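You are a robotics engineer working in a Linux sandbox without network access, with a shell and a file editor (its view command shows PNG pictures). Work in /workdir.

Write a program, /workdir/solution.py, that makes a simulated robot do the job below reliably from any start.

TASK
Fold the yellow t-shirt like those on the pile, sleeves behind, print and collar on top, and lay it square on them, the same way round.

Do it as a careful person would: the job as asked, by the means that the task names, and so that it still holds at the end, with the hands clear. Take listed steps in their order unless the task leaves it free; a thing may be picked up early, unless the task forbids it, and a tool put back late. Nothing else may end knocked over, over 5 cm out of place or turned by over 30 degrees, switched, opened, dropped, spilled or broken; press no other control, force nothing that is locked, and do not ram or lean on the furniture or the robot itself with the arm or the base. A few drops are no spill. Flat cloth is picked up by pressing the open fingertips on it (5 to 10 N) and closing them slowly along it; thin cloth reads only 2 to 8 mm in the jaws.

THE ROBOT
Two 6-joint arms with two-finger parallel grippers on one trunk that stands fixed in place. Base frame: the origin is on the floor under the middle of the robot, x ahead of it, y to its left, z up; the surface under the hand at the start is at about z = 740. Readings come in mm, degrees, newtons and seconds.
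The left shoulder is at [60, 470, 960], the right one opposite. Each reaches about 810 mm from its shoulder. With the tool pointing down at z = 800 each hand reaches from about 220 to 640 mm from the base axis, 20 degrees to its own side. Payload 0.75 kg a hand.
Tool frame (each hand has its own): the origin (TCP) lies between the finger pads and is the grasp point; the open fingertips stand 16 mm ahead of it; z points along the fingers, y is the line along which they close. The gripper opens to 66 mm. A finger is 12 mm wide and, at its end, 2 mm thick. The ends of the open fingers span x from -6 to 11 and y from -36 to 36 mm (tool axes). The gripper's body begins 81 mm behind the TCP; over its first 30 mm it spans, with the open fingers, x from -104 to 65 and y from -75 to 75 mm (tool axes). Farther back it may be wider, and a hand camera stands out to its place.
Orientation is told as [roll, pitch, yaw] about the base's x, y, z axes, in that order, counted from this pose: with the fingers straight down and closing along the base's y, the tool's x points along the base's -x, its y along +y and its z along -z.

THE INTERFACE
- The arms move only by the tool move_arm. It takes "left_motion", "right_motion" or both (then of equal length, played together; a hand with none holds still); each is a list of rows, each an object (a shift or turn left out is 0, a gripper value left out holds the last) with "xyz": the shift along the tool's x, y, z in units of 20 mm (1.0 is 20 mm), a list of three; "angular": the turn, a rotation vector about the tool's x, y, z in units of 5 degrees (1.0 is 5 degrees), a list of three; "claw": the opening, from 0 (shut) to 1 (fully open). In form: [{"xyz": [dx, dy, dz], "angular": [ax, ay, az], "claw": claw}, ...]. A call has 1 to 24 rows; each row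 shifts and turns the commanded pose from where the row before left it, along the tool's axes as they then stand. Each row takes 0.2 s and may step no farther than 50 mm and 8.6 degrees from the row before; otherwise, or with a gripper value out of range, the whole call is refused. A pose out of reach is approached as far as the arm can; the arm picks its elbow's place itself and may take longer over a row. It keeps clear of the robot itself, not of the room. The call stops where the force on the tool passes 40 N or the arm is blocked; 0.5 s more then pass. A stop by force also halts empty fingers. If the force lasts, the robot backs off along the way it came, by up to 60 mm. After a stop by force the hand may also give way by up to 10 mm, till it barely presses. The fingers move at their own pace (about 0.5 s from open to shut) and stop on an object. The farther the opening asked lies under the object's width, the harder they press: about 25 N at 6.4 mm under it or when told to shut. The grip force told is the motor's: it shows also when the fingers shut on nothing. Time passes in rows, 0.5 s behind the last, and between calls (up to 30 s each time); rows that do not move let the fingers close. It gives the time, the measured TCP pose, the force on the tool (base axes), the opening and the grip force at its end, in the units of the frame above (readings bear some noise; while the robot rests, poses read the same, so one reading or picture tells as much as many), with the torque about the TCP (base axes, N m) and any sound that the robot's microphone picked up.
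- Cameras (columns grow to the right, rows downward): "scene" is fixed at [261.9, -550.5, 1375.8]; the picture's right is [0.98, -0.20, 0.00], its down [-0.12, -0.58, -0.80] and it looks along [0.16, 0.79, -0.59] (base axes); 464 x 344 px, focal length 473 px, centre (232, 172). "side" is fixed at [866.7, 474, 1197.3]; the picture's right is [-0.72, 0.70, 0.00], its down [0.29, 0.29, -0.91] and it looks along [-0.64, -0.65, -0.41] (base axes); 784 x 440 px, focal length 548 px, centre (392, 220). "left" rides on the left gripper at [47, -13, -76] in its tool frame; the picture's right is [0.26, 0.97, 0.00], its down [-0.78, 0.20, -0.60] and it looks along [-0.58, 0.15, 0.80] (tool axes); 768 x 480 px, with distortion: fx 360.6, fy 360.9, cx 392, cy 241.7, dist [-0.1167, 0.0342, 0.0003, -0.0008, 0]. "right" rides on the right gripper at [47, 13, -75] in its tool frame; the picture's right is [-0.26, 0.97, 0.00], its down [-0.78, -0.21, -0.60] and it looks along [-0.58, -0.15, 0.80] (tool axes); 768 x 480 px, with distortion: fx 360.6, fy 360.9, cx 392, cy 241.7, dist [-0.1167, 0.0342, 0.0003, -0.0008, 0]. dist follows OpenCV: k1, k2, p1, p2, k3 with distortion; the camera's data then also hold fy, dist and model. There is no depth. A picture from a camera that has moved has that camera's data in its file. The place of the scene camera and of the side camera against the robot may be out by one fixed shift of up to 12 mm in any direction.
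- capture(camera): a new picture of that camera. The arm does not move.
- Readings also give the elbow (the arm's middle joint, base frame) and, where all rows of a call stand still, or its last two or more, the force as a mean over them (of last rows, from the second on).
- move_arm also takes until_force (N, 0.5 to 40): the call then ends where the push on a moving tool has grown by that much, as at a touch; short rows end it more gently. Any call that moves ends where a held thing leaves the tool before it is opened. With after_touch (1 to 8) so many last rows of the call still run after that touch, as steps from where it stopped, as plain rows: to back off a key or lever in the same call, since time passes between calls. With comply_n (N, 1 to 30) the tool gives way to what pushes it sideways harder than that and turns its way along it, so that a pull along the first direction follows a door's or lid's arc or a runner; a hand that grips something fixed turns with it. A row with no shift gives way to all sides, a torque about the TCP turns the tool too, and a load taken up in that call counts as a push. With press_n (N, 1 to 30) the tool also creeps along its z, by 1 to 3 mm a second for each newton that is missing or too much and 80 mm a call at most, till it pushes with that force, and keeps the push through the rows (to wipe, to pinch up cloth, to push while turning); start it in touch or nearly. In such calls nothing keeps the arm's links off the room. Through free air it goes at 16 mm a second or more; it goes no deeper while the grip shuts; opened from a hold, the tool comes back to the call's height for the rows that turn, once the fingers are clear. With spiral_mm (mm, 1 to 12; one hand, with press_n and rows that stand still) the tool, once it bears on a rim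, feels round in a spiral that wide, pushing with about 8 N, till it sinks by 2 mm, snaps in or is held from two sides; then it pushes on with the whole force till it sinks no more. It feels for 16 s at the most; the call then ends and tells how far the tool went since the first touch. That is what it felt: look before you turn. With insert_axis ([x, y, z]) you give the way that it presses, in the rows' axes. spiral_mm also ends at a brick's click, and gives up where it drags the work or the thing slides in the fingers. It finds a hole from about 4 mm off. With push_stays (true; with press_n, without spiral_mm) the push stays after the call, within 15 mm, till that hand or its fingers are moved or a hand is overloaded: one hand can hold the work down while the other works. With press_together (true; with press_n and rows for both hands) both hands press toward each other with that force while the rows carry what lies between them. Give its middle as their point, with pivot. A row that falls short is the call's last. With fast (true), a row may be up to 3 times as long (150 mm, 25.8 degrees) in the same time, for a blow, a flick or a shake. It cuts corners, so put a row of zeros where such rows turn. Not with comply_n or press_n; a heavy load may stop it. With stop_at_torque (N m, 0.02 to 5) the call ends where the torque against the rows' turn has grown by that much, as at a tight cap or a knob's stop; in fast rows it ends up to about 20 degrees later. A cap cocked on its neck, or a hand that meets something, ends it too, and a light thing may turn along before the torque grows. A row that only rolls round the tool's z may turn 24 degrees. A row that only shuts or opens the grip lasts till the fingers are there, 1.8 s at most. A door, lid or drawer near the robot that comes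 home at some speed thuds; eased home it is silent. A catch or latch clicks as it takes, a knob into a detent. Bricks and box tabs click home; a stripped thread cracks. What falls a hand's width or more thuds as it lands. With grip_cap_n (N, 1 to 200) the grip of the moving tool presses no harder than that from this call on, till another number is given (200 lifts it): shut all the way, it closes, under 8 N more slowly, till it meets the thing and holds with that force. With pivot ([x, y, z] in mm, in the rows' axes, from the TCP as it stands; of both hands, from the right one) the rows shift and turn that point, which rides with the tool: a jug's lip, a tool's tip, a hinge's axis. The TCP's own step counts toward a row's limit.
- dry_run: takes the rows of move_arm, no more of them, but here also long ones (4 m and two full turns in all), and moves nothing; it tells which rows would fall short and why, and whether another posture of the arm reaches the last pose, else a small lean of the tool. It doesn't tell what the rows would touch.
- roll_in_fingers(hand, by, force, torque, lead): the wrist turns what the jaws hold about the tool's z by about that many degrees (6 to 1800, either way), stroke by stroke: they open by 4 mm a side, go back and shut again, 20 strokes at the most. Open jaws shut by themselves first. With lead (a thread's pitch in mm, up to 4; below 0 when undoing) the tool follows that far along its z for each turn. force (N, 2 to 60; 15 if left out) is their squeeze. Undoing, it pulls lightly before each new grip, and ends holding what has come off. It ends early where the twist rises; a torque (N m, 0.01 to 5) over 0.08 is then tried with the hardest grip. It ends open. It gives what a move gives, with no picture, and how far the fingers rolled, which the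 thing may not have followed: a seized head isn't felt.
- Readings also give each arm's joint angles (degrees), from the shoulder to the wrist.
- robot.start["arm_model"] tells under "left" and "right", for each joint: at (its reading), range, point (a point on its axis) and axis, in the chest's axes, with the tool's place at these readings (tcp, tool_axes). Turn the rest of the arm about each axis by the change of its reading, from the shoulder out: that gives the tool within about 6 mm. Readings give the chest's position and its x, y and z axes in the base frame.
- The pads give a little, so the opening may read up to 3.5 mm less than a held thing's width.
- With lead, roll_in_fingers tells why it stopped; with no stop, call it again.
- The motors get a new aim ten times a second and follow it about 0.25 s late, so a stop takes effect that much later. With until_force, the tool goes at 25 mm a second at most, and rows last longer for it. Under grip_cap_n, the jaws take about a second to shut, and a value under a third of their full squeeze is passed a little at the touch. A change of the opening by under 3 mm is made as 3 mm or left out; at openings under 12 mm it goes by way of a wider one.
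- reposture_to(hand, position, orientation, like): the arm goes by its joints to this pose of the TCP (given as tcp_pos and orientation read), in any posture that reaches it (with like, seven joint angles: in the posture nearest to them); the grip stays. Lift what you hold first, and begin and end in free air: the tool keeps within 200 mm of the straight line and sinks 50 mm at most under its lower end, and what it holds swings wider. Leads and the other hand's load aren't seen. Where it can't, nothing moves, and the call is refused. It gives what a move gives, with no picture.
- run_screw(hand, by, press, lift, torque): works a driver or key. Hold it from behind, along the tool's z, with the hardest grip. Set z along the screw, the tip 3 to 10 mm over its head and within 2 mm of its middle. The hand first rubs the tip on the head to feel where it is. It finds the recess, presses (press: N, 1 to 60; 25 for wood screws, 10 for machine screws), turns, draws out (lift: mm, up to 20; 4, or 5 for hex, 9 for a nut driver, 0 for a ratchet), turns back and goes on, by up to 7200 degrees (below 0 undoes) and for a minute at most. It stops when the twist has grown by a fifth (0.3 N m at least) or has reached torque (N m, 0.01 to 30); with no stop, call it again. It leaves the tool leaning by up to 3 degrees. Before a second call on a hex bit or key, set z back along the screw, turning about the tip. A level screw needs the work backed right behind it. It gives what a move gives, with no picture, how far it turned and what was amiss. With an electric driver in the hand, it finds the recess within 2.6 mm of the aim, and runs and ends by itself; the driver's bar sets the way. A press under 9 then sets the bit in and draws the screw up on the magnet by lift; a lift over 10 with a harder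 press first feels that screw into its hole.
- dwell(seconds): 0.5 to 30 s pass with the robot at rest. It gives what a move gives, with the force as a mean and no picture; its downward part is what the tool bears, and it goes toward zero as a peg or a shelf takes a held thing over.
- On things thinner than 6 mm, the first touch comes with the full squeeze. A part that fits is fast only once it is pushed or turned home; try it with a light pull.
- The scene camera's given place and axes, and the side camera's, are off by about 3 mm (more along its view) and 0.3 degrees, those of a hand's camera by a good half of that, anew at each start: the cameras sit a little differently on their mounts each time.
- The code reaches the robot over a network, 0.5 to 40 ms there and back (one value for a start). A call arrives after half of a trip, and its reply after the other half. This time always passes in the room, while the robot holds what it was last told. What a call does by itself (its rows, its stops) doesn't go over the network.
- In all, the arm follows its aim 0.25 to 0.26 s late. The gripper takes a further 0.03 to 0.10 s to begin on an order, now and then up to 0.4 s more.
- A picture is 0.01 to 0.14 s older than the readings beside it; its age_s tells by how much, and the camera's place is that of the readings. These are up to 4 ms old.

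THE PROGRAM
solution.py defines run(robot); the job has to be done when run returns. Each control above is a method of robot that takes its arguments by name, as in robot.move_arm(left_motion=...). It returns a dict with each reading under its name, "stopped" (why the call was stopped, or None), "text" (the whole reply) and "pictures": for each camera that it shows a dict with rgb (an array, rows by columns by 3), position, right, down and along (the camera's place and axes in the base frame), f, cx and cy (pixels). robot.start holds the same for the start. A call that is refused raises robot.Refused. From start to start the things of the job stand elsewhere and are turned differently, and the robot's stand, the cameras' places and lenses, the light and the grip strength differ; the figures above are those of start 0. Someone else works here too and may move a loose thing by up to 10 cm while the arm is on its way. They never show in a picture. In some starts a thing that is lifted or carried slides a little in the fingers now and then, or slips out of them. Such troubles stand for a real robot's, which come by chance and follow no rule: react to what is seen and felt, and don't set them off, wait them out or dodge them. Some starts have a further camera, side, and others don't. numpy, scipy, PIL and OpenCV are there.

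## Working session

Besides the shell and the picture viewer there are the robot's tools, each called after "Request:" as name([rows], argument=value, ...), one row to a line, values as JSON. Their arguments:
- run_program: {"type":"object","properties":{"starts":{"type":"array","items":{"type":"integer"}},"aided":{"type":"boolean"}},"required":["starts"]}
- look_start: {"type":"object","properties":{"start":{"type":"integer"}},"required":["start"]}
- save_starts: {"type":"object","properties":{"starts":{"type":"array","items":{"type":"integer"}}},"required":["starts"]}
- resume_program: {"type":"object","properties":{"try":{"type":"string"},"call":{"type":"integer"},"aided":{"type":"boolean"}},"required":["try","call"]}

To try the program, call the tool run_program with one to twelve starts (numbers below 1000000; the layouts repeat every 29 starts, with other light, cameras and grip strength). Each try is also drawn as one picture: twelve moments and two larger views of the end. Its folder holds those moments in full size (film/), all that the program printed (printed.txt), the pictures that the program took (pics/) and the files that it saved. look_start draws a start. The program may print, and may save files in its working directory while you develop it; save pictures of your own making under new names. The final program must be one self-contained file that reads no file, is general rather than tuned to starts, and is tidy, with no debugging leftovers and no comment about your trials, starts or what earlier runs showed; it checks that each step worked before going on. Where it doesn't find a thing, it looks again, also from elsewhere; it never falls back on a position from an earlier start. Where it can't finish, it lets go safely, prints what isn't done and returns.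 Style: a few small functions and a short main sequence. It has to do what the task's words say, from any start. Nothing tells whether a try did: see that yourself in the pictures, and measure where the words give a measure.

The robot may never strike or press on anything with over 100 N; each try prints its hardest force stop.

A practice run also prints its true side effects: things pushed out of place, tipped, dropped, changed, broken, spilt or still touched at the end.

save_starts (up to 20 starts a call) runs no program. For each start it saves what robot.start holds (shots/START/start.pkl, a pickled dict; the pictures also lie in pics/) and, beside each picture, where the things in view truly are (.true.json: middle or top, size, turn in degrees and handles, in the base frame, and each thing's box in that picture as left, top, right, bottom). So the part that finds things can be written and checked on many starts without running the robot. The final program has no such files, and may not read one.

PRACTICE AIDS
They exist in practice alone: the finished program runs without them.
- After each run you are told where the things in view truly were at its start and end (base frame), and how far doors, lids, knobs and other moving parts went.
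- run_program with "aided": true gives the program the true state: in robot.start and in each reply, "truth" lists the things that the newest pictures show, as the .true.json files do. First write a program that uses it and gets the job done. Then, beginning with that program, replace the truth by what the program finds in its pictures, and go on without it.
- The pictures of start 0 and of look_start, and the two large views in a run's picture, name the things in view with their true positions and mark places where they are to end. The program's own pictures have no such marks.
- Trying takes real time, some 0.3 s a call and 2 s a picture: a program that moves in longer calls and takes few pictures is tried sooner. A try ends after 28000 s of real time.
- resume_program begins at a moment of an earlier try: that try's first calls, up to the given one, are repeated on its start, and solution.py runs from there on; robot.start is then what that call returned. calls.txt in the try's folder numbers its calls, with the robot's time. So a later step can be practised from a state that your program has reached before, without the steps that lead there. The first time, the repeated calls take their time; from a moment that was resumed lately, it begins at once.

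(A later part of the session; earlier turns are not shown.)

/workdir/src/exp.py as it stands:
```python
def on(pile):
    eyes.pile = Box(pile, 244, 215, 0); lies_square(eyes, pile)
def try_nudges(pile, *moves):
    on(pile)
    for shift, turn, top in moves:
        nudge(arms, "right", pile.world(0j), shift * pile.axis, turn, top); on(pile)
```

```bash
cd /workdir; cat src/c_job.py
```

```text
# ---------------------------------------------------------------- handling cloth

def set_down(arms, poses, openings, press):
    """Brings the open fingertips down to these touching poses and past them, allowing for the arms' lag."""
    arms.swift({hand: raised(p, 90) for hand, p in poses.items()}, openings)
    arms.go({hand: raised(p, 28) for hand, p in poses.items()}, step=32)
    lag = {hand: np.r_[(arms.sent[hand] - arms.measured(hand))[:3].clip(-12, 12), 0, 0, 0] for hand in poses}
    arms.go({hand: raised(p + lag[hand], -press) for hand, p in poses.items()}, step=16)


class Bite(NamedTuple):
    """Where the jaws are centred, the direction in which they close, the way into the cloth, and their opening."""
    place: complex
    along: complex
    inward: complex
    opening: float
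    tilt: float = 0
    top: float = 0
    dip: float = 0


def take(arms, bites, press=3, thickness=1):
    """Pinches the cloth with each hand; one that holds less than this thickness tries again farther in."""
    poses, empty = {}, list(bites)
    for attempt in range(3):
        for hand in empty:
            bite = bites[hand]
            poses[hand] = closing(hand, bite.place + 7 * attempt * bite.inward, bite.along, bite.tilt, bite.top)
            poses[hand][3:5] += bite.dip * np.array([bite.inward.real, bite.inward.imag])
        try:
            set_down(arms, {hand: poses[hand] for hand in empty}, {hand: bites[hand].opening for hand in empty}, press + 2 * attempt)
            arms.grip(empty, 0, grip_cap_n=25)
        except Setback:
            arms.go({hand: raised(arms.goal[hand], 2) for hand in empty})
            arms.grip(empty, 0, grip_cap_n=25)
        empty = [hand for hand in bites if not arms.holds(hand, thickness)]
        if not empty:
            break
    check(all(map(arms.holds, bites)), "the fingers found no hold on the cloth")
    return poses


def carry(arms, paths, step=48):
    arms.go(paths, step)
    check(all(map(arms.holds, paths)), "the cloth slipped out of the fingers")


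def let_go(arms, hands, away, opening=28):
    """Opens the fingers, draws them out of the cloth by this shift and lifts them."""
    arms.grip(hands, opening)
    arms.go({hand: [shifted(arms.goal[hand], away, up) for up in (28, 95)] for hand in hands}, step=[25, 40])


def lay(arms, ends, yaws, drop, starts):
    """Lifts the shirt by both hands, sets its lower edge down far off and draws it flat towards the robot."""
    lift, draw = {}, {}
    for hand, end, yaw, x in zip(HANDS, ends, yaws, starts):
        now, far = arms.goal[hand], complex(x, end.imag)
        lift[hand] = [pose(flat(now), max(160, now[2] - TABLE), now[5]),
                      pose((flat(now) + far) / 2 - 40, drop + 20, yaw, 10), pose(far, drop + 45, yaw, 20)]
        draw[hand] = [pose(far, drop + 15, yaw, 20), pose(end + 60, 85, yaw, 22), pose(end, 24, yaw, 22)]
    carry(arms, lift)
    carry(arms, draw)


def nudge(arms, hand, place, shift, turn):
    """Slides and turns the folded shirt with the open fingertips pressed on its middle."""
    yaw = outward(hand, place + shift / 2) - turn / 2
    path = [touching(hand, place + k * shift, yaw + k * turn) for k in (0, 1)]
    tilt = max(abs(flat(p[3:])) for p in path)
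    path = [touching(hand, place + k * shift, yaw + k * turn, tilt) for k in np.linspace(0, 1, 4)]
    set_down(arms, {hand: path[0]}, None, 0)
    lag = arms.goal[hand] - path[0]
    arms.go({hand: [p + lag for p in path[1:]]}, step=20, turn=6)
    arms.go({hand: raised(arms.goal[hand], 80)})


def put_down(arms):
    """Lays whatever the hands still hold stretched out on the free part of the table."""
    keeper = next(filter(arms.holds, HANDS), None)
    for hand in sorted(HANDS, key=lambda hand: hand == keeper):
        with suppress(Setback):
            if hand == keeper:
                now, way = arms.goal[hand], (400 - 20j, 410 + 310j) if hand == "left" else (380 + 150j, 420 - 20j)
                arms.go({hand: [pose(flat(now), max(330, now[2] - TABLE), now[5]),
                                *(pose(place, height, outward(hand, place)) for place, height in zip(way, (440, 60)))]})
        with suppress(Setback):
            if arms.goal[hand][2] < TABLE + 450 or arms.holds(hand):
                let_go(arms, [hand], 0j, 50)
            arms.swift({hand: viewpoint(hand, SURVEY[hand])})


# ---------------------------------------------------------------- the job

SURVEY = {"left": 450 + 235j, "right": 430 + 0j}
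FOLD, NEAR_X = 106, 308
LEFT, FAR, RIGHT = 105, 0, -105


def hem_place(eyes, wanted):
    """The y nearest to the wanted one at which the hem stays clear of the pile."""
    corners = eyes.pile.frame.world((np.array([1, -1]) * LENGTH + 1j * WIDTH) / 2)
    return max(wanted, corners.imag.max() + 30)


def within_reach(places):
    return abs(places - flat(SHOULDER["left"])) < 715


def loose_end(mask, way):
    """A bite on the corner of the shirt that sticks out this way."""
    line, middle = outline(mask), GRID[mask].mean()
    line = line[within_reach(line)]
    check(len(line), "the shirt is out of reach")
    end = line[(.6 * abs(line - middle) + .4 * ((line - middle) / heading(way)).real).argmax()]
    line = line[abs(line - end) < 75]
    out = unit(line.mean() - middle) * heading(25 * np.sign(way))
    return Bite(farthest(line, out) - 23 * out, 1j * out, -out, 52)


def cuff(mask):
    """A bite on the end of a sleeve that lies open, or None."""
    origins, axes, misfits = matches(outline(mask), CUFF)
    places = origins + axes * (52 - 20j)
    i = np.where(within_reach(places), misfits, np.inf).argmin()
    note("cuff", misfits[i], np.round(places[i]), area(mask))
    if misfits[i] < 6.3 and area(mask) > 65000:
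        return Bite(places[i], axes[i], -1j * axes[i], 52)


def end_to_hang_by(eyes, ways):
    """A bite on a sleeve's end if one shows, else on a corner in the next of these ways."""
    eyes.look(**SURVEY)
    mask = eyes.shirt()[0]
    return cuff(mask) or loose_end(mask, next(ways))


def shoulder_bite(frame):
    return Bite(frame.world(50 + 1j * FOLD), 1j * frame.axis, frame.axis, 40)


def trail(arms, eyes, bite):
    """Hangs the shirt from this bite so that its lowest corner trails on the table; gives a bite on that corner."""
    for _ in range(3):
        take(arms, {"left": bite})
        arms.swift({"right": viewpoint("right", SURVEY["right"])})
        carry(arms, {"left": [pose(400 + 100j, 260, -47), pose(380 - 20j, 630, -57, 70 * heading(-57))]})
        carry(arms, {"left": [pose(place, height, outward("left", place), lean * heading(outward("left", place)))
                              for place, height, lean in ((380 - 10j, 540, 66), (385 + 100j, 450, 55), (395 + 240j, 360, 42), (400 + 370j, 300, 32))]})
        eyes.look(scene=False, right=SURVEY["right"])
        cloth = np.concatenate([[], *(GRID[mask] for mask in eyes.loose_cloth(eyes.top(), 1500) if GRID[mask].imag.max() > 60)])
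        note("tail", cloth.imag.min(initial=np.inf))
        if cloth.imag.min(initial=np.inf) < 150:
            end = farthest(cloth, heading(-82))
            tip = cloth[(abs(cloth.imag - end.imag - 17) < 8) & (abs(cloth.real - end.real) < 55)]
            return Bite(tip.mean() if len(tip) else end + 17j, 1, 1j, 52)
        put_down(arms)
        bite = end_to_hang_by(eyes, iter([RIGHT]))
    raise Setback("the shirt's lowest corner did not come to lie on the table")


def spread(arms, eyes, bite):
    """Lays the shirt out between this bite and the corner opposite to it, which stays held."""
    bite = trail(arms, eyes, bite)
    take(arms, {"right": bite})
    y, span = hem_place(eyes, -170), np.clip(534 - .8 * bite.place.imag, 440, 530)
    lay(arms, (NEAR_X + 1j * (y + span), NEAR_X + 1j * y), (-90, 90), 300, (660, 660))
    let_go(arms, ["left"], 0j, 66)
    return y


def lay_out(arms, eyes):
    """Lays the shirt flat with its collar to the left; tells whether its front is up."""
    ways = cycle((RIGHT, RIGHT, FAR))
    for _ in range(8):
        eyes.look(left=480 + 1j * (spread(arms, eyes, end_to_hang_by(eyes, ways)) + 290))
        mask, printed = eyes.shirt()
        frame, clear = collar(outline(mask))
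        note("diagonal", clear, printed, bearing(frame.axis), area(mask))
        if clear and abs(bearing(frame.axis * heading(120))) < 50 and area(mask) > 85000:
            yaw = take(arms, {"left": shoulder_bite(frame)})["left"][5] - bearing(frame.axis) - 90
            y = hem_place(eyes, -70 if printed else -130)
            lay(arms, (NEAR_X + 20 + 1j * (y + 410), NEAR_X + 1j * y), (yaw, 90), 400, (780, 690))
            let_go(arms, HANDS, -28 + 0j)
            return not printed
        let_go(arms, ["right"], 0j)
    raise Setback("the collar did not come to lie open")


def near_edge(line, frame):
    """The frame at the collar that runs along the near edge, that edge's distance from it, and its waviness."""
    z = frame.local(line)
    edge = z[(z.real > 70) & (z.real < 410) & (z.imag < z.imag.min() + 110)]
    fit = np.polyfit(edge.real, edge.imag, 1)
    return Frame(frame.origin, frame.axis * heading(np.degrees(fit[0]))), -fit[1], np.ptp(edge.imag - np.polyval(fit, edge.real))


def fold_near_side(arms, eyes, front_up):
    """Turns the shirt over by its far fold line until it lies on its front with the near side folded in."""
    for turns in range(6):
        eyes.look(**SURVEY)
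        mask, printed = eyes.shirt()
        line, front_up = outline(mask), front_up or printed
        frame, clear = collar(line)
        check(clear, "the collar does not show")
        along, half, waviness = near_edge(line, frame)
        corner = farthest(line, along.axis * heading(35))
        z = along.local(corner)
        note("flat", front_up, np.round(frame.origin), bearing(frame.axis), bearing(along.axis), half, waviness, np.round(z))
        if turns and not front_up and 75 < half < 122 and waviness < 30 and 430 < z.real < 510 and 205 < half + z.imag < 300:
            return line, along, half
        check(abs(z) > 430 and z.imag > 40, "the hem does not lie open")
        hem = np.roll(line, -abs(line - corner).argmin())[:26]
        inward = -1j * unit(hem[-1] - hem[5])
        inset = int(np.interp(z.imag, (40, 110), (5, 18)))
        poses = take(arms, {"left": shoulder_bite(frame), "right": Bite(hem[inset] + 12 * inward, inward, inward, 54)})
        yaws = poses["left"][5] - bearing(frame.axis) - 90, poses["right"][5] - bearing(-inward) - 90
        y = hem_place(eyes, -70 if front_up else -130) + 31
        lay(arms, (NEAR_X + 1j * (y + 399), NEAR_X + 1j * y), yaws, 365, (790, 690))
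        let_go(arms, HANDS, -28 + 0j)
        front_up = not front_up
    raise Setback("the near side did not fold straight")


def fold_far_side(arms, eyes, line, frame, half):
    """Carries the far sleeve and the far corner of the hem over onto the back, so that the strip narrows to the hem."""
    outs = {"left": frame.axis * heading(105), "right": frame.axis * heading(45)}
    corners = {hand: farthest(line, out) for hand, out in outs.items()}
    poses = take(arms, {hand: Bite(corners[hand] - 8 * out, out, -out, 40) for hand, out in outs.items()})
    hem, shoulder = frame.local(corners["right"]), 1j * min(222 - half, 124)
    end = complex(hem.real, max(hem.imag - 88, 152 - half))
    frame = Frame(frame.world(shoulder), frame.axis * unit(end - shoulder))
    paths = {}
    for hand, height, yaw in ("left", 40, -90), ("right", 28, 90):
        z = frame.local(corners[hand] - 22 * outs[hand])
        landing = z.imag - 8 if hand == "left" else z.imag + 6
        paths[hand] = [pose(frame.world(z - .5j * (z.imag + landing) * (1 - np.cos(k * np.pi))),
                            26 + k * (height - 26) + .6 * z.imag * np.sin(k * np.pi),
                            poses[hand][5] + k * (yaw - poses[hand][5]), 45j * k * frame.axis) for k in np.linspace(.2, 1, 5)]
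    carry(arms, paths)
    let_go(arms, HANDS, -45j * frame.axis, 34)


def fold_hem(arms, eyes):
    """Draws the strip in by its hem and lays the hem on the shoulders."""
    eyes.look(**SURVEY)
    mask = eyes.shirt()[0]
    frame, length, width, bulge = strip = box(mask, 1j)
    z = frame.local(outline(mask))
    hem, shoulders = (z.imag[abs(z.real - at) < 15] for at in (25 - length / 2, length / 2 - 75))
    note("strip", np.round(frame.origin), bearing(frame.axis), strip[1:], np.ptp(hem), np.ptp(shoulders))
    check(420 < length < 510 and 160 < width < 235 and bulge < 45, "the sides are not folded square")
    start, end = (frame.world(complex(at, (sides.min() + sides.max()) / 2)) for at, sides in ((-length / 2, hem), (length / 2 - 75, shoulders)))
    axis, half = unit(end - start), np.ptp(hem) / 2 - 13
    frame = Frame(start, axis)
    way = (15, 120), (-75, 262), (10, 230), (105, 180), (176, 110), (211, 60)
    take(arms, {hand: Bite(frame.world(13 - 1j * side * half), 1j * axis, axis * heading(45 * side), 44, tilt)
                for hand, side, tilt in (("left", 1, 44), ("right", -1, 35))}, thickness=1.7)
    paths = {}
    for hand, side, sag, tilts in ("left", -1, 15, (45, 55, 50, 50, 55, 55)), ("right", 1, 5, (25, 35, 30, 20, 10, 0)):
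        paths[hand] = [pose(frame.world(complex(ahead, side * half - 6 * (ahead > 20))),
                            height + sag * (height > 200), bearing(side * axis), tilt * side * axis)
                       for (ahead, height), tilt in zip(way, tilts)]
    carry(arms, paths, 35)
    let_go(arms, HANDS, 25 * axis, 36)


def folded(eyes, axis):
    """The rectangle of the folded shirt on the table."""
    found = box(eyes.shirt()[0], axis)
    note("bundle", np.round(found.frame.origin), bearing(found.frame.axis), found[1:])
    check(abs(found.length - LENGTH) < 50 and abs(found.width - WIDTH) < 45 and found.bulge < 45,
          "the shirt is not folded to the pile's size")
    return found


def awkwardness(pile):
    """By how much a pile standing there lies outside what both hands can cover."""
    reach = [abs(pile.world(z) - flat(SHOULDER["left"])) - most for z, most in ((140 + 58j, 745), (-108 + 58j, 660))]
    return np.maximum([*reach, 295 - pile.world(-108 + 58j).real, 2 * abs(bearing(pile.axis) - 8) - 24], 0).sum(0)


def working_place(pile):
    """A place for the pile that both hands reach and that one curved push from the side leads to."""
    travel, slant, bend = np.meshgrid(np.arange(0, 440, 8), np.arange(-12, 13, 3), np.linspace(-.16, .16, 17))
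    places = Frame(pile.origin + 1j * pile.axis * travel * heading(slant + bend * travel / 2), pile.axis * heading(bend * travel))
    cost = awkwardness(places) + travel / 30 + np.maximum(places.origin.imag + 160, 0) / 3 + abs(slant) / 2 + 20 * abs(bend)
    return Frame(places.origin.flat[cost.argmin()], places.axis.flat[cost.argmin()])


def turn_shirt(arms, eyes, beside):
    """Turns the folded shirt until its collar points at the robot, clear of this place of the pile."""
    goal = Frame(complex(390, min(beside.world(30 + 107j).imag + 176, 138)), heading(170))
    frame = Frame(430 + 60j, 1j)
    for _ in range(4):
        eyes.look(left=frame.origin)
        frame = folded(eyes, frame.axis).frame
        shift, turn = goal.origin - frame.origin, bearing(goal.axis / frame.axis)
        if abs(shift) < 32 and shift.imag < 15 and abs(turn) < 22 and abs(frame.world(-110 + 55j) - flat(SHOULDER["right"])) < 712:
            return frame
        nudge(arms, "left", frame.origin, 1.05 * shift, 1.12 * turn)
        frame = goal
    raise Setback("the shirt did not turn")


def push(arms, start, end):
    """Pushes the pile along an arc, with both fingertips where the line of its drag meets its side."""
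    turn, chord = bearing(end.axis / start.axis), end.origin - start.origin
    way = chord / start.axis / heading(turn / 2)
    side = -np.sign(way.imag)
    offset = (88 ** 2 * np.radians(turn) + side * WIDTH / 2 * way.real) / way.imag
    contact = complex(np.clip(offset, -70, 70), side * (WIDTH / 2 - 2))
    path = []
    for k, gap in (0, 42), *((k, 0) for k in np.linspace(0, 1, 7)):
        frame = Frame(start.origin + k * chord * heading((k - 1) * turn / 2), start.axis * heading(k * turn))
        path.append(touching("right", frame.world(contact + 1j * side * gap), bearing(frame.axis) - 90 * side, 14, -2))
    arms.swift({"right": raised(path[0], 100)})
    with suppress(Setback):
        arms.go({"right": path}, step=24)
    arms.go({"right": [shifted(arms.goal["right"], 25j * side * end.axis, up) for up in (15, 125)]}, step=40)


def slide_pile(arms, eyes, goal, laden=False):
    """Pushes the pile from its side towards this place and looks where it has got to."""
    with suppress(Setback):
        push(arms, eyes.pile.frame, goal)
        eyes.pile = eyes.pile._replace(frame=goal)
    eyes.locate_pile(laden)


def fetch_pile(arms, eyes):
    """Slides the pile within reach of both hands."""
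    for _ in range(3):
        place = working_place(eyes.pile.frame)
        note("fetch", np.round(place.origin), bearing(place.axis), awkwardness(eyes.pile.frame), awkwardness(place))
        if awkwardness(eyes.pile.frame) < 25 or abs(place.origin - eyes.pile.frame.origin) < 20:
            break
        slide_pile(arms, eyes, place)
    check(awkwardness(eyes.pile.frame) < 70, "the pile did not come within reach")
    return eyes.pile.frame


def return_pile(arms, eyes, home):
    """Slides the pile back; it may stay turned a little where that lets the push run straighter."""
    for _ in range(4):
        pile = eyes.pile.frame
        note("return", np.round(home.local(pile.origin)), bearing(pile.axis / home.axis))
        if abs(pile.local(home.origin).imag) < 22:
            break
        slant = wrap(bearing((home.origin - pile.origin) / (pile.axis + home.axis)) + 90, 180)
        slide_pile(arms, eyes, Frame(home.origin, home.axis * heading(np.clip(2 * (slant - np.clip(slant, -5, 5)), -12, 12))), True)
    if abs(eyes.pile.frame.origin - home.origin) > 50:
        print("Not done: the pile is not back in its place.")


def lay_on_pile(arms, shirt, pile):
    """Lifts the shirt by its fold, hangs its collar over the pile's far edge and draws it flat."""
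    frame, length, _, _ = shirt
    half, tilt, fold, sides = 58, 38, 12 - length / 2, {"left": -1, "right": 1}
    poses = take(arms, {hand: Bite(frame.world(complex(fold, side * half)), frame.axis, frame.axis, 52, tilt, dip=6)
                        for hand, side in sides.items()}, press=4, thickness=2.4)
    turn = bearing(-pile.axis / frame.axis)

    def over_pile(hand, ahead, height, lean):
        out = -1j * sides[hand] * pile.axis
        return pose(pile.world(ahead) + (half + 4) * out, PILE_HEIGHT + height, poses[hand][5] + turn, lean * pile.axis - tilt * out)

    lift = {hand: [pose(frame.world(complex(fold - ahead, side * (half + 4))), height, poses[hand][5], -1j * tilt * side * frame.axis)
                   for ahead, height in ((10, 60), (20, 180), (15, 290))] + [over_pile(hand, 140, 262, 15)] for hand, side in sides.items()}
    carry(arms, lift, [48, 48, 48, 36])
    arms.robot.dwell(seconds=1)
    # The thicker a bite is, the more cloth unfolds behind the fingers when they open.
    gathered = {hand: np.clip(arms.reply[hand + "_gripper_width"], 3, 8.5) - 5.5 for hand in HANDS}
    draw = {}
    for hand in HANDS:
        extra = 4.5 * (gathered[hand] + np.mean([*gathered.values()]))
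        way = (130, 228 - extra / 2, 15), (85, 215 - extra / 2, 20), (10 + extra / 2, 162 - extra / 2, 20), (extra - 62, 75, 20)
        draw[hand] = [over_pile(hand, *point) for point in (*way, (extra - 100 + .4 * np.clip(length - 236, -15, 25), 26, 20))]
    carry(arms, draw, 35)
    arms.grip(HANDS, 15)
    arms.go({hand: shifted(arms.goal[hand], -16 * pile.axis, 8) for hand in HANDS}, step=10)
    let_go(arms, HANDS, -16 * pile.axis, 36)


def misfit(eyes, pile):
    """How far the shirt is from lying square on the pile, judged from both sides by its print and its outline."""
    eyes.look(scene=False, left=pile.origin, right=pile.origin)
    tops = [Top([view], PILE_HEIGHT + 15, eyes.left_edge) for view in eyes.views]
    cloth = np.any([top.cloth for top in tops], 0) & np.all([top.cloth | ~top.seen for top in tops], 0)
    masks = patches(cloth & (abs(GRID - pile.origin) < 300))
    rings = [pile.local(ring) for top in tops for mask in masks[:1] for ring in [top.ring(mask)] if ring]
    check(rings and not eyes.loose_cloth(eyes.top(PILE_HEIGHT), 12000), "the shirt does not lie on the pile with its print up")
    z, found, ring = pile.local(outline(masks[0])), box(masks[0], pile.axis), np.mean(rings)
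    note("on pile", np.round(ring), np.round(rings[0] - rings[-1]), z.real.min(), z.real.max(), z.imag.min(), z.imag.max(), bearing(found.frame.axis / pile.axis), found[1:])
    return max(abs(z.real).max() - LENGTH / 2, abs(z.imag).max() - WIDTH / 2, found.width - WIDTH, 1.8 * found.bulge,
               .85 * abs(ring.real - 6), abs(ring.imag), 3 * abs(bearing(found.frame.axis / pile.axis)))


def smooth(arms, pile, near, top):
    """Strokes the cloth by the fold towards the robot."""
    paths = {}
    for hand, side in ("left", 1), ("right", -1):
        lean = -38j * side * pile.axis
        paths[hand] = [pose(pile.world(complex(near + ahead, 52 * side)), PILE_HEIGHT + top + height, bearing(-1j * side * pile.axis), lean + 15 * pile.axis)
                       for ahead, height in ((52, 110), (52, 50), (48, 16), (5, 16), (-15, 40), (-15, 110))]
    arms.swift({hand: path[0] for hand, path in paths.items()}, dict.fromkeys(HANDS, 14))
    arms.go({hand: path[1:] for hand, path in paths.items()}, step=[30, 12, 10, 20, 40])


def take_off(arms, eyes, pile):
    """Moves the shirt from the pile, or from beside it, to the free part of the table."""
    if not any(map(arms.holds, HANDS)):
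        eyes.look(**SURVEY)
        beside = eyes.loose_cloth(eyes.top(), 8000)
        on_top = Bite(pile.world(-75 + 45j), pile.axis, pile.axis, 52, top=PILE_HEIGHT)
        with suppress(Setback):
            take(arms, {"left": loose_end(beside[0], LEFT) if beside else on_top})
    put_down(arms)


def stack(arms, eyes, tolerance):
    """Slides the pile within reach of both hands, lays the shirt on it, and slides it back; gives the misfit."""
    frame = turn_shirt(arms, eyes, working_place(eyes.locate_pile()))
    home = eyes.locate_pile()
    note("home", np.round(home.origin), bearing(home.axis))
    try:
        place = fetch_pile(arms, eyes)
        eyes.look(left=frame.origin + 40j)
        lay_on_pile(arms, folded(eyes, frame.axis), place)
        off = misfit(eyes, place)
        note("misfit", off, tolerance)
        if VAR['smooth']: smooth(arms, place, -122, VAR['smooth']); note("smoothed", misfit(eyes, place))
        check(off < tolerance, "the shirt does not lie square on the pile")
        return off
    except Setback:
        take_off(arms, eyes, eyes.pile.frame)
        eyes.locate_pile()
        raise
    finally:
        return_pile(arms, eyes, home)


def run(robot):
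    arms, eyes = Arms(robot), None
    for tolerance in 22, 23, 24, 25, 25, 25, 30, 45:
        try:
            eyes = eyes or Eyes(robot, arms)
            eyes.locate_pile()
            front_up = lay_out(arms, eyes)
            fold_far_side(arms, eyes, *fold_near_side(arms, eyes, front_up))
            fold_hem(arms, eyes)
            square = stack(arms, eyes, tolerance) < 25
            print("The shirt lies folded on the pile." if square else "Not done: the shirt lies on the pile, but not square.")
            return
        except Setback as setback:
            print("Setback:", setback)
            put_down(arms)
    print("Not done: the shirt is not folded on the pile.")
```

```bash
cd /workdir; cat src/dbg.py; cat tmp/build.py; cat tmp/ed.py
```

```text
# ================================================================ development only
import time as _time, traceback as _tb
np.set_printoptions(suppress=True, precision=1, linewidth=200)
_LOG = open("log.txt", "w")
VAR = dict(attempts=5, until=200, cap=1e9, smooth=0, shots=())
_S = dict(t=0, n=0, k=0)
def _f(a):
    if isinstance(a, (float, np.floating)): return f"{a:.1f}"
    if isinstance(a, tuple): return "(" + " ".join(map(_f, a)) + ")"
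    return str(a)
def note(*a):
    print(f"{_S['t']:.0f}s #{_S['n']}", *map(_f, a), file=_LOG, flush=True)
class _Robot:
    def __init__(s, r): s.r, s.start, s.Refused = r, r.start, r.Refused
    def move_arm(s, **k):
        L = s.r.move_arm(**k); _S['t'] = L['t']; _S['n'] += 1
        if L['t'] > VAR['cap']: raise _Enough
        extra = [l for l in L['text'].split('\n') if l and ':' not in l[:32] and 'joints allow' not in l]
        if L['stopped'] or extra: note("!!", L['stopped'], extra)
        return L
    def dwell(s, **k): _S['n'] += 1; return s.r.dwell(**k)
    def capture(s, camera):
        L = s.r.capture(camera=camera); _S['n'] += 1
        for t in L.get('truth') or []:
            if 'own_corners' in t: _S['truth'] = t
            elif 'size' in t: _S.setdefault('pile', {})[t['centre'][2]] = (t['centre'][:2], t['yaw'] + 90)
        return L
_call = Arms.call
def _logged(s, rows, **o):
    ok = _call(s, rows, **o)
    for h in rows:
        note("  .", h, len(rows[h]), s.sent[h].round(), "err", (s.measured(h) - s.sent[h])[:3].round(), "F", np.round(s.reply[h + "_force"]), "w", s.reply[h + "_gripper_width"])
    if (VAR['shots'] == 1 or _S.get('step') in VAR['shots']) and any(map(s.holds, HANDS)):
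        for c in 'scene', 'side':
            if c in s.robot.start['pictures']: s.robot.capture(c)
    return ok
Arms.call = _logged
def _save(eyes):
    im = np.zeros((*SHAPE, 3), np.uint8); best = np.zeros(SHAPE)
    for v in eyes.views:
        c, steep, _ = v.from_above(6); u = steep > best; best[u] = steep[u]; im[u] = np.clip(np.exp(c[u]) - 3, 0, 255)
    _S['k'] += 1
    cv2.imwrite(f"top{_S['k']:02d}_{_S.get('step')}.png", im[..., ::-1])
    t = _S.pop('truth', None)
    note("LOOK", _S['k'], _S.get('step'), "fix", [v.fix.round(2).tolist() for v in eyes.views])
    if t: note("  truth", {k: v for k, v in t.items() if k not in ("name", "box")}, _S.pop('pile', []))
_look = Eyes.look
def _looked(s, *a, **k):
    _look(s, *a, **k); _save(s)
Eyes.look = _looked
class _Enough(Exception): pass
def _wrap(name):
    f = globals()[name]
    def g(*a, **k):
        old = _S.get('step'); _S['step'] = name; note("STEP", name)
        if name == 'locate_pile': _save(a[0]); note('left edge', a[0].left_edge)
        try: return f(*a, **k)
        except Setback as e: note("SETBACK", name, e); raise
        finally:
            _S['step'] = old
            if name == 'spread' and old == 'lay_out' and _S['t'] > VAR['until'] + 60: raise _Enough
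    globals()[name] = g
for _n in "spread lay_out fold_near_side fold_far_side fold_hem stack turn_shirt return_pile slide_pile lay_on_pile misfit take_off put_down".split(): _wrap(_n)
_run = run
def resumed(robot):
    r = _Robot(robot); r.start = dict(robot.start, pictures={})
    for n in "scene", "side":
        try: r.start['pictures'][n] = r.capture(n)['pictures'][n]
        except Exception: pass
    q = open('/workdir/tmp/queue.txt').read().split('\n'); open('/workdir/tmp/queue.txt', 'w').write('\n'.join(q[1:])); note('EXP', q[0])
    arms = Arms(r); import re, glob
    for hand in HANDS:  # the commanded pose of the earlier try
        for f in glob.glob('/workdir/runs/' + q[0].split('#')[1].strip() + '*/log.txt'):
            P = [np.array(m.split(), float) for m in re.findall(r'\. ' + hand + r' \d+ \[([^]]*)\] err \[([^]]*)\]', open(f).read()) for m in [m[0] + ' ' + m[1]]]
            p = min(P, key=lambda p: np.linalg.norm(p[:3] + p[6:] - arms.goal[hand][:3]))
            note('sync', hand, p, arms.goal[hand]); arms.goal[hand] = arms.sent[hand] = p[:6]
    eyes = Eyes(r, arms)
    globals().update(arms=arms, eyes=eyes, robot=r)
    try: exec(open('/workdir/src/exp.py').read() + '\n' + q[0], globals())
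    except Setback as e: print('Setback', e)
def run(robot):
    note("clock", _time.strftime('%H:%M:%S'))
    if robot.start.get('t', 0) > 1:
        try: resumed(robot)
        except _Enough: pass
        except Exception: note("CRASH", _tb.format_exc()); print('crash')
        return note("END", _time.strftime('%H:%M:%S'))
    key = round(robot.start['left_tcp_pos'][0] + 1000 * robot.start['left_tcp_pos'][1])
    VAR.update(_VARIANTS.get(key, {}) or _RANDOM[key % len(_RANDOM)]); note("VAR", VAR)
    try: _run(_Robot(robot))
    except _Enough: pass
    except Exception: note("CRASH", _tb.format_exc()); print('crash')
    note("END", _time.strftime('%H:%M:%S'))
# build.py final "key=val,.." | build.py "s1,s2:key=val" "*:key=val" ...
import sys,pickle,re,ast
src=''.join(open(f'/workdir/src/{f}.py').read() for f in ('a_move','b_see','c_job'))
if sys.argv[1:2]==['final']:
    src=re.sub(r'^ *note\(.*\)\n','',src,flags=re.M)
    assert 'VAR' not in src and 'note(' not in src
    ast.parse(src)
else:
    V={}; R=[]
    for a in sys.argv[1:]:
        ss,d=a.split(':',1); d=eval(f'dict({d})')
        if ss=='*': R.append(d); continue
        for s in ss.split(','):
            p=pickle.load(open(f'/workdir/shots/{s}/start.pkl','rb'))['left_tcp_pos']; V[round(p[0]+1000*p[1])]=d
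    src+=open('/workdir/src/dbg.py').read()+f'_VARIANTS = {V!r}\n_RANDOM = {R or [{}]!r}\n'
open('/workdir/solution.py','w').write(src)
def sub(f,a,b,n=1):
    s=open(f).read(); assert s.count(a)>=1,(f,a); open(f,'w').write(s.replace(a,b) if n==0 else s.replace(a,b,n))
def cut(f,a,b,new):
    s=open(f).read(); i=s.index(a); j=s.index(b,i) if b else len(s); open(f,'w').write(s[:i]+new+s[j:])
A,B,C,D=(f'/workdir/src/{n}.py' for n in ('a_move','b_see','c_job','dbg'))
```

```bash
cd /workdir; for s in 056_start39 056_start47 055_start53; do echo == $s; grep -n -B6 -A4 '!!' runs/$s/log.txt | cut -c1-230 | head -70; done
```

```text
== 056_start39
140-150s #94 LOOK 12 stack fix [[0.94, -2.43, -1.65, -0.84, -1.19, 2.14]]
141-150s #94 clear True (411-291j) -9.4 (234.5 208.8 1.0)
142-150s #94 home (411-291j) -9.4
143-150s #94 fetch (415-163j) 6.0 219.2 0.0
144-150s #94 STEP slide_pile
145-152s #95   . right 5 [ 403. -438.  856.    2.   14.   81.] err [ 5. -3.  2.] F [ 2. -1.  2.] w 66.0
146:154s #96 !! stopped in row 9 (right hand): the force on the tool passed its limit at 40 N (the readings are from after the stop); the commanded pose is now the measured one []
147-156s #97   . right 4 [ 411. -446.  884.    3.   14.   79.] err [-2.  1. -7.] F [-1.  1. -3.] w 66.0
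148-158s #98   . left 5 [ 530.  445. 1270.   36.   -2. -163.] err [-0.  6. -6.] F [-2.  0. -2.] w 66.0
149-158s #98   . right 5 [ 505. -378. 1270.   35.    7.  172.] err [ 1.  1. -4.] F [-8. -2. -8.] w 66.0
150-158s #99 LOOK 13 slide_pile fix [[0.83, -2.38, -1.62, -1.13, 0.69, 3.4]]
--
157-161s #102   . right 3 [ 500. -626. 1270.   34.  -12.  140.] err [-5. -4.  3.] F [ -9.   4. -10.] w 66.0
158-161s #103 LOOK 15 slide_pile fix [[0.97, -2.06, -1.77, -0.13, 0.6, 1.42], [0.92, -2.52, -1.57, -1.53, -0.78, 3.69], [0.83, -2.38, -1.62, -1.13, 0.69, 3.4]]
159-161s #103 clear True (410-291j) -9.9 (234.8 208.5 2.5)
160-161s #103 fetch (415-163j) 5.4 219.7 0.0
161-161s #103 STEP slide_pile
162-164s #104   . right 6 [ 401. -438.  856.    2.   14.   80.] err [ 1. -9.  2.] F [ 1. -0.  2.] w 66.0
163:166s #105 !! stopped in row 9 (right hand): the force on the tool passed its limit at 40 N (the readings are from after the stop); the commanded pose is now the measured one []
164-168s #106   . right 4 [ 409. -457.  884.    3.   13.   78.] err [-5.  1. -5.] F [-1.  0. -3.] w 66.0
165-169s #107   . left 5 [ 530.  445. 1270.   36.   -2. -163.] err [-0.  6. -6.] F [-2. -0. -3.] w 66.0
166-169s #107   . right 5 [ 505. -378. 1270.   35.    7.  172.] err [-6. -3. -4.] F [-6. -2. -8.] w 66.0
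167-169s #108 LOOK 16 slide_pile fix [[0.84, -2.48, -1.64, -1.62, 0.29, 2.64]]
--
170-171s #109   . right 1 [ 480. -424. 1270.   36.    4.  166.] err [ 0. -2. -3.] F [5. 2. 8.] w 66.0
171-171s #110 LOOK 17 slide_pile fix [[1.03, -2.5, -1.63, -2.54, -0.27, 3.56], [0.84, -2.48, -1.64, -1.62, 0.29, 2.64]]
172-171s #110 clear True (410-292j) -9.4 (234.5 207.5 2.4)
173-171s #110 fetch (414-164j) 6.0 219.0 0.0
174-171s #110 STEP slide_pile
175-173s #111   . right 5 [ 403. -439.  856.    2.   14.   81.] err [ 2. -3.  4.] F [1. 0. 2.] w 66.0
176:176s #112 !! stopped in row 11 (right hand): the force on the tool passed its limit at 40 N (the readings are from after the stop); the commanded pose is now the measured one []
177-177s #113   . right 4 [ 421. -413.  883.    0.   13.   83.] err [-6. -0. -8.] F [-2. -0. -4.] w 66.0
178-179s #114   . left 5 [ 530.  445. 1270.   36.   -2. -163.] err [-0.  6. -6.] F [-1. -1. -2.] w 66.0
179-179s #114   . right 5 [ 504. -379. 1270.   35.    7.  172.] err [-8. -2. -8.] F [-6. -1. -7.] w 66.0
180-179s #115 LOOK 18 slide_pile fix [[0.85, -2.53, -1.52, -1.84, 0.42, 2.64]]
== 056_start47
131-150s #86 LOOK 11 stack fix [[-0.55, -1.15, 1.11, 1.04, 0.09, 0.84]]
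132-150s #86 clear True (467-451j) -29.3 (236.7 209.2 1.2)
133-150s #86 home (467-451j) -29.3
134-150s #86 fetch (434-157j) 18.1 623.9 0.0
135-150s #86 STEP slide_pile
136-153s #87   . right 6 [ 435. -601.  856.    7.   12.   61.] err [ 5.  0. -0.] F [0. 0. 2.] w 65.6
137:156s #88 !! stopped in row 10 (right hand): the force on the tool passed its limit at 40 N (the readings are from after the stop); the commanded pose is now the measured one []
138-157s #89   . right 4 [ 465. -596.  883.    7.   13.   59.] err [-8. -3. -8.] F [-0. -0. -3.] w 65.6
139-159s #90   . left 6 [ 530.  445. 1270.   36.   -2. -163.] err [-2.  5. -1.] F [ 2. -0.  4.] w 66.0
140-159s #90   . right 6 [ 524. -372. 1270.   35.    7.  172.] err [-1. -5. -4.] F [-9. -1. -9.] w 65.6
141-159s #91 LOOK 12 slide_pile fix [[-0.46, -1.13, 1.29, 0.29, 0.18, 1.14]]
== 055_start53
412-463s #274 LOOK 36 stack fix [[0.83, -0.03, 2.33, -0.99, -0.48, 2.25]]
413-463s #274 clear True (402-159j) 8.2 (235.8 216.4 1.4)
414-463s #274 STEP return_pile
415-463s #274 return (-3+166j) -1.6
416-463s #274 STEP slide_pile
417-466s #275   . right 12 [377. -15. 856.   3. -13. -82.] err [ 2. -1.  3.] F [ -8. -12.  -0.] w 66.0
418:468s #276 !! stopped in row 7 (right hand): the force on the tool passed its limit at 40 N (the readings are from after the stop); the commanded pose is now the measured one []
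419-470s #277   . right 4 [374.   7. 886.   6.  -7. -82.] err [ -1.  -0. -17.] F [-0.  1. -3.] w 66.0
420-472s #278   . left 11 [ 530.  445. 1270.   36.   -2. -163.] err [ 3.  4. -8.] F [ 5. -1.  6.] w 66.0
421-472s #278   . right 11 [ 523. -537. 1270.   36.   -5.  152.] err [ 3. -6. -5.] F [-8.  2. -8.] w 66.0
422-472s #279 LOOK 37 slide_pile fix [[0.91, -0.04, 2.5, -0.69, -0.38, 1.19]]
```

```bash
cd /workdir; python3 tmp/reg.py 056; cat tmp/reg.py; for s in 30 34 35 36 37; do echo == $s; grep -A8 'STEP slide_pile' runs/056_start$s/log.txt | cut -c1-200 | grep -v LOOK | head -8; done
```

```text
import glob,re,sys,numpy as np
np.set_printoptions(suppress=True,precision=1,linewidth=200)
R=[]
for r in sys.argv[1:]:
  for f in sorted(glob.glob(f'runs/{r}_*/log.txt')):
    L=open(f).read().split('\n'); dip=re.search(r"'dip': (\d+)",L[1]); dip=int(dip[1]) if dip else 0
    for i in [i for i,l in enumerate(L) if 'STEP lay_on_pile' in l]:
        pre='\n'.join(L[:i]); b=re.findall(r'bundle \((\S+)\) (\S+) \((\S+) (\S+) (\S+)\)',pre); c=re.findall(r'clear \w+ \(([^)]*)\) (\S+)',pre)[-1]; st=re.findall(r'strip \S+ \S+ \((\S+) (\S+) (\S+)\) (\S+) (\S+)',pre)[-1]
        B=complex(b[-1][0]); ax=np.exp(1j*np.radians(float(b[-1][1]))); Lb=float(b[-1][2]); P=complex(c[0]); pa=np.exp(1j*np.radians(float(c[1])))
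        M={'left':[],'right':[]}; res=None
        for l in L[i:]:
            m=re.search(r'\. (\w+) (\d+) \[([^]]*)\] err \[([^]]*)\] F \[([^]]*)\] w (\S+)',l)
            if m: M[m[1]].append(np.r_[np.array(m[3].split()+m[4].split()+m[5].split(),float),float(m[6])])
            if 'on pile' in l: res=l.split('on pile')[1].replace('(',' ').replace(')',' ').split(); break
            if 'SETBACK' in l: break
        if not res or res[0]=='None': continue
        o=[]
        for h in M:
            k=[j for j,q in enumerate(M[h]) if q[12]<12]; k=[j for j in k if M[h][j][2]<800][-1]; a=M[h][k]; e=M[h][k+2]
            zb=(complex(a[0]+a[6],a[1]+a[7])-B)/ax; ze=(complex(e[0]+e[6],e[1]+e[7])-P)/pa
            o+= [zb.real+Lb/2,zb.imag,M[h][k+1][12],ze.real,ze.imag]
        ring=complex(res[0]); row=[dip,float(st[0]),float(b[-len(b) if False else -1][2]),*o,ring.real,ring.imag,float(res[2]),float(res[3]),float(res[4]),float(res[5]),float(res[6]),float(res[1])]
        R.append(row); print(f[5:-8].replace('_start',':').ljust(7),' '.join(f'{v:6.1f}' if j in(5,10) else f'{v:4.0f}' for j,v in enumerate(row)))
np.save('tmp/reg.npy',R)
== 30
140s #86 STEP slide_pile
143s #87   . right 5 [ 545. -400.  856.   -7.   12.  121.] err [-1.  1. -4.] F [-10.  -1.  -0.] w 65.5
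146s #88   . right 13 [ 452. -266.  756.   -4.   14.  105.] err [ 16. -16.   5.] F [ 6. -8.  9.] w 65.8
147s #89   . right 4 [ 459. -291.  881.   -4.   14.  105.] err [-6.  4. -8.] F [-0.  0. -3.] w 65.5
149s #90   . left 5 [ 530.  445. 1270.   36.   -2. -163.] err [ 0.  0. -2.] F [-4.  0. -4.] w 66.1
149s #90   . right 5 [ 534. -376. 1270.   36.    7.  171.] err [-3.  3. -4.] F [-8. -1. -8.] w 65.5
149s #91 clear True (452-163j) 14.6 (231.7 215.3 1.8)
149s #91 fetch (450-155j) 14.6 3.5 0.0
== 34
140s #86 STEP slide_pile
142s #87   . right 5 [ 486. -467.  856.   -2.   14.   99.] err [ 3. -6.  2.] F [ 1. -0.  1.] w 65.8
147s #88   . right 19 [ 456. -267.  756.   -3.   14.  102.] err [-0. -2.  4.] F [-5. -4.  3.] w 65.8
148s #89   . right 4 [ 462. -291.  881.   -3.   14.  102.] err [-4.  2. -8.] F [-0.  1. -3.] w 65.8
150s #90   . left 5 [ 530.  445. 1270.   36.   -2. -163.] err [-0.  5. -5.] F [-4. -0. -3.] w 65.8
150s #90   . right 5 [ 522. -380. 1270.   35.    7.  171.] err [-4.  5. -0.] F [-8. -0. -7.] w 65.8
150s #91 clear True (421-164j) 12.6 (230.9 214.0 1.4)
150s #91 fetch (421-164j) 12.6 0.0 0.0
== 35
135s #86 STEP slide_pile
138s #87   . right 5 [ 581. -543.  856.   -3.   14.  104.] err [-3. -1. -4.] F [-10.   2.  -1.] w 65.9
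142s #88   . right 19 [ 481. -262.  756.   -3.   14.  104.] err [ 5. -9. -0.] F [ 8. -3.  2.] w 65.9
143s #89   . right 4 [ 487. -286.  881.   -3.   14.  104.] err [ -7.   3. -10.] F [-1.  0. -3.] w 65.9
145s #90   . left 5 [ 530.  445. 1270.   36.   -2. -163.] err [-1.  5. -3.] F [-0. -0. -0.] w 65.9
145s #90   . right 5 [ 534. -379. 1270.   36.    7.  171.] err [-3.  0.  1.] F [ -8.  -1. -10.] w 65.9
145s #91 clear True (465-163j) 14.7 (230.4 214.1 1.2)
145s #91 fetch (461-148j) 14.7 19.1 0.0
== 36
140s #86 STEP slide_pile
143s #87   . right 5 [ 406. -563.  856.    3.   14.   76.] err [1. 7. 2.] F [ 1. -0.  1.] w 66.0
147s #88   . right 19 [ 470. -262.  756.   -3.   14.  101.] err [ 1. -4.  2.] F [-5. -5.  4.] w 66.0
149s #89   . right 4 [ 475. -286.  881.   -3.   14.  101.] err [ -5.   5. -10.] F [ 1.  0. -4.] w 66.0
150s #90   . left 5 [ 530.  445. 1270.   36.   -2. -163.] err [-0.  2. -2.] F [-4. -0. -5.] w 66.0
150s #90   . right 5 [ 526. -377. 1270.   35.    7.  171.] err [-3.  0. -3.] F [-7. -2. -8.] w 66.0
150s #91 clear True (430-161j) 13.2 (232.4 215.7 0.9)
150s #91 fetch (430-161j) 13.2 0.0 0.0
== 37
136s #86 STEP slide_pile
138s #87   . right 5 [ 408. -431.  856.   -0.   14.   91.] err [ 5. -4.  4.] F [ 1. -1.  2.] w 65.8
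141s #88   . right 13 [ 406. -261.  756.   -0.   14.   91.] err [ 1. -1.  3.] F [-5. -4.  4.] w 65.8
142s #89   . right 4 [ 406. -286.  881.   -0.   14.   91.] err [-3.  4. -8.] F [-0. -1. -3.] w 65.8
144s #90   . left 5 [ 530.  445. 1270.   36.   -2. -163.] err [-7.  5. -4.] F [-6.  0. -6.] w 66.0
144s #90   . right 5 [ 495. -371. 1270.   35.    8.  173.] err [ 1.  4. -3.] F [-5. -0. -6.] w 65.8
144s #91 clear True (396-149j) 4.2 (234.9 217.4 1.1)
144s #91 fetch (396-149j) 4.2 11.3 11.3Traceback (most recent call last):
  File "/workdir/tmp/reg.py", line 22, in <module>
    ring=complex(res[0]); row=[dip,float(st[0]),float(b[-len(b) if False else -1][2]),*o,ring.real,ring.imag,float(res[2]),float(res[3]),float(res[4]),float(res[5]),float(res[6]),float(res[1])]
                                                                                                                                                                                   ~~~~~^^^^^^^^
ValueError: could not convert string to float: '-1-4j'
```

```bash
cd /workdir; sed -i 's/,float(res\[1\])\]/,abs(complex(res[1]))]/' tmp/reg.py; echo "        dip strip len | L: bx by w ex ey | R: bx by w ex ey | ring.re ring.im near far right left skew disp"; python3 tmp/reg.py 056; cat tmp/fin2.py
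```

```text
        dip strip len | L: bx by w ex ey | R: bx by w ex ey | ring.re ring.im near far right left skew disp
056:29     0  474  241   11  -57    4.3  -99   58   11   60    5.8  -93  -58   -1   -2 -123  119  -95  131    2    4
056:30     0  474  238    9  -59    6.1  -81   61   10   52    6.4  -84  -62   -3   -5 -135  128 -105  106   -8    9
056:30     0  465  211    9  -60    8.1  -77   61    9   55    6.4  -86  -60  -25  -20 -137  127 -105  106   -7    6
056:34     0  476  235   13  -58    5.8  -89   60   13   57    6.6  -83  -57    5    4 -117  133 -106  115   -5    8
056:35     0  481  244    8  -59    6.3  -81   61   12   59    7.8  -74  -59   22   -3 -104  138 -108  114    0    3
056:36     0  474  236   13  -58    6.0  -92   59   10   58    6.3  -86  -58   -4   -6 -120  125 -104  110   -3    7
056:37     0  474  252   11  -59    5.1  -90   59   13   59    5.5  -87  -57   -1    1 -120  134 -104  116   -5    5
056:38     0  471  234   10  -58    2.4 -114   59    9   60    5.4  -98  -59   -3  -19 -125  125 -108  120   -2    9
056:40     0  471  242    7  -60    5.4  -90   57   12   57    5.7  -92  -61    9   -3 -115  136 -104  133    5    5
056:41     0  471  243   10  -59    5.9  -89   59   10   59    5.9  -85  -62    2    1 -117  128 -113  116   -1    5
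056:47     0  473  229    9  -57    6.0  -94   62    6   62    6.0  -93  -70    4   -5 -124  122 -104  116   -1   11
056:77     0  475  236    9  -59    5.7  -93   61    5   63    4.9  -99  -59    8    5 -109  131 -104  125    2    5
# fin2.py RUN cols scale starts... : every landing on the pile
import sys,glob,re,cv2,numpy as np,os
sys.path.insert(0,'/workdir/tmp'); from geo import *
def landings(d):
    full=open(d+'/log.txt').read(); caps=[int(l.split()[0]) for l in open(d+'/calls.txt') if 'capture' in l]
    F=[f for f in sorted(glob.glob(d+'/pics/*.png')) if '/000_' not in f]
    for m in re.finditer(r'#(\d+) LOOK \d+ misfit fix \[.*?(\[[^]]*\])\]\n',full):
        c=re.findall(r'clear \w+ \(([^)]*)\) (\S+)',full[:m.start()])[-1]
        p=loadpic(F[caps.index(int(m[1]))]); fix=np.array(eval(m[2])); r=re.search(r'(?:misfit|smoothed) (\d+)|SETBACK misfit',full[m.end():])
        yield p,fix,complex(c[0]),float(c[1]),r[1] or 'X',int(m[1])
if __name__=='__main__':
  run,cols,sc=sys.argv[1],int(sys.argv[2]),float(sys.argv[3]); L=[]
  for s in sys.argv[4:] or [f.split('start')[1] for f in sorted(glob.glob(f'runs/{run}_start*'))]:
    for p,fix,c,h,res,n in landings(f'runs/{run}_start{s}'):
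        ax=cv2.Rodrigues(np.radians(fix[:3]))[0].T@np.array([p[x] for x in('right','down','along')])
        p.update(position=p['position']+fix[3:],right=ax[0],down=ax[1],along=ax[2])
        R=int(os.environ.get("R",170)); i,j=np.indices((int(2*R*sc),)*2); z=c+np.exp(1j*np.radians(h))*((R-i/sc)+1j*(R-j/sc))
        uv=np.nan_to_num(project(p,np.stack([z.real,z.imag,np.full(z.shape,793.)],-1)),nan=-9).astype('f4')
        im=cv2.remap(p['rgb'],uv[...,0],uv[...,1],cv2.INTER_CUBIC)[...,::-1].copy(); im=np.clip(im*(215/np.percentile(im[...,2],90)),0,255).astype('u1')
        for g,col in (0,(255,255,255)),(25,(0,0,255)): cv2.rectangle(im,(int((R-107-g)*sc),int((R-122-g)*sc)),(int((R+107+g)*sc),int((R+122+g)*sc)),col,1)
        cv2.putText(im,f'{s} #{n} m{res}',(3,14),0,.5,(0,255,0)); L.append(im)
  cv2.imwrite('tmp/a.png',grid(L,cols))
```

```bash
cd /workdir; ls runs/056_start34 runs/056_start34/pics | head -40; cat runs/056_start34/printed.txt; cat runs/056_start34/result* 2>/dev/null | head -30; grep -h "smoothed\|on pile\|misfit [0-9]" runs/056_start*/log.txt
```

```text
runs/056_start34:
calls.txt
film
film.png
log.txt
pics
printed.txt
solution.py
top01_None.png
top02_lay_out.png
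top03_spread.png
top04_lay_out.png
top05_fold_near_side.png
top06_fold_near_side.png
top07_fold_hem.png
top08_stack.png
top09_turn_shirt.png
top10_turn_shirt.png
top11_stack.png
top12_slide_pile.png
top13_stack.png
top14_misfit.png
top15_misfit.png
top16_slide_pile.png

runs/056_start34/pics:
000_left.json
000_left.png
000_right.json
000_right.png
000_scene.json
000_scene.png
000_side.json
000_side.png
002_left.json
002_left.png
003_right.json
003_right.png
006_right.json
006_right.png
The shirt lies folded on the pile.
185s #109 on pile (-1-2j) (-1-4j) -122.7 119.1 -95.1 130.6 1.8 (235.1 217.6 5.5)
185s #109 misfit 23.1 22
195s #114 on pile (-5-1j) (-1-4j) -126.0 118.7 -94.7 131.1 1.8 (238.2 218.2 5.3)
195s #114 smoothed 23.6
180s #108 on pile (-3-5j) (-2-9j) -135.4 128.0 -104.6 105.9 -8.4 (239.5 199.8 5.5)
180s #108 misfit 25.3 22
189s #113 on pile (-34-9j) (-1-8j) -140.5 116.2 -106.0 105.6 -5.8 (245.6 199.3 5.9)
189s #113 smoothed 34.3
508s #304 on pile (-25-20j) (-1-6j) -136.8 127.3 -105.2 106.5 -6.7 (244.3 203.6 4.5)
508s #304 misfit 26.1 23
518s #309 on pile (-54-19j) (-2-6j) -135.8 119.8 -104.1 109.6 -2.1 (249.7 205.5 3.5)
518s #309 smoothed 50.9
175s #108 on pile (5+4j) (-2-8j) -116.7 133.3 -105.9 115.2 -4.6 (233.3 217.3 6.1)
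175s #108 misfit 13.7 22
185s #113 on pile (-35+4j) (-1-6j) -133.3 112.9 -105.4 116.4 -1.8 (243.8 219.0 2.9)
185s #113 smoothed 34.6
174s #108 on pile (22-3j) (-0-3j) -103.7 137.5 -107.7 114.0 0.5 (234.0 218.0 6.3)
174s #108 misfit 15.5 22
184s #113 on pile (20-2j) (-0-4j) -106.4 136.5 -107.7 114.4 0.5 (236.2 217.7 5.5)
184s #113 smoothed 14.5
180s #108 on pile (-4-6j) (-2-7j) -119.6 125.1 -103.6 109.7 -3.4 (232.7 211.4 3.8)
180s #108 misfit 10.2 22
190s #113 on pile (-28-3j) (-3-7j) -128.1 123.3 -116.1 110.9 -3.9 (243.6 218.4 6.7)
190s #113 smoothed 29.1
168s #108 on pile (-1+1j) (-1-5j) -119.8 134.3 -104.0 115.9 -4.6 (235.1 214.1 7.6)
168s #108 misfit 13.7 22
178s #113 on pile (-32+1j) (-1-5j) -136.0 133.0 -109.7 116.2 -7.2 (244.3 214.5 11.0)
178s #113 smoothed 32.6
184s #109 on pile (-3-19j) (-3-9j) -125.2 125.1 -108.4 120.3 -2.0 (233.9 223.7 9.9)
184s #109 misfit 19.4 22
194s #114 on pile (-48-23j) (-3-7j) -140.1 122.3 -117.9 115.8 -1.3 (247.4 225.4 11.6)
194s #114 smoothed 46.3
178s #108 on pile (9-3j) -5j -115.1 135.8 -103.5 132.9 5.4 (235.8 228.1 6.6)
178s #108 misfit 25.4 22
187s #113 on pile (-10+1j) (1-7j) -124.9 133.5 -102.7 133.2 5.7 (236.4 227.8 9.7)
187s #113 smoothed 25.7
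194s #120 on pile (2+1j) (-1-5j) -117.3 127.7 -112.8 116.0 -1.0 (235.1 219.4 7.9)
194s #120 misfit 14.2 22
204s #125 on pile (-33-1j) (-0-4j) -137.0 118.3 -113.6 115.2 -1.9 (245.0 217.0 5.9)
204s #125 smoothed 33.2
202s #120 on pile (4-5j) (-2-11j) -124.4 121.6 -103.6 116.5 -1.1 (238.2 216.9 4.6)
202s #120 misfit 9.0 22
212s #125 on pile (-33-13j) (-1-8j) -138.2 115.6 -114.5 108.3 -2.5 (252.3 218.7 2.2)
212s #125 smoothed 32.9
177s #108 on pile (8+5j) -5j -109.2 131.1 -103.5 125.4 1.5 (234.0 219.6 5.6)
177s #108 misfit 17.9 22
187s #113 on pile (-23+6j) (2-3j) -126.5 122.9 -102.7 124.7 0.9 (237.4 215.8 11.3)
187s #113 smoothed 24.7
```

```bash
cd /workdir; python3 tmp/fin2.py 056 6 0.92
```

```text
(no output)
```

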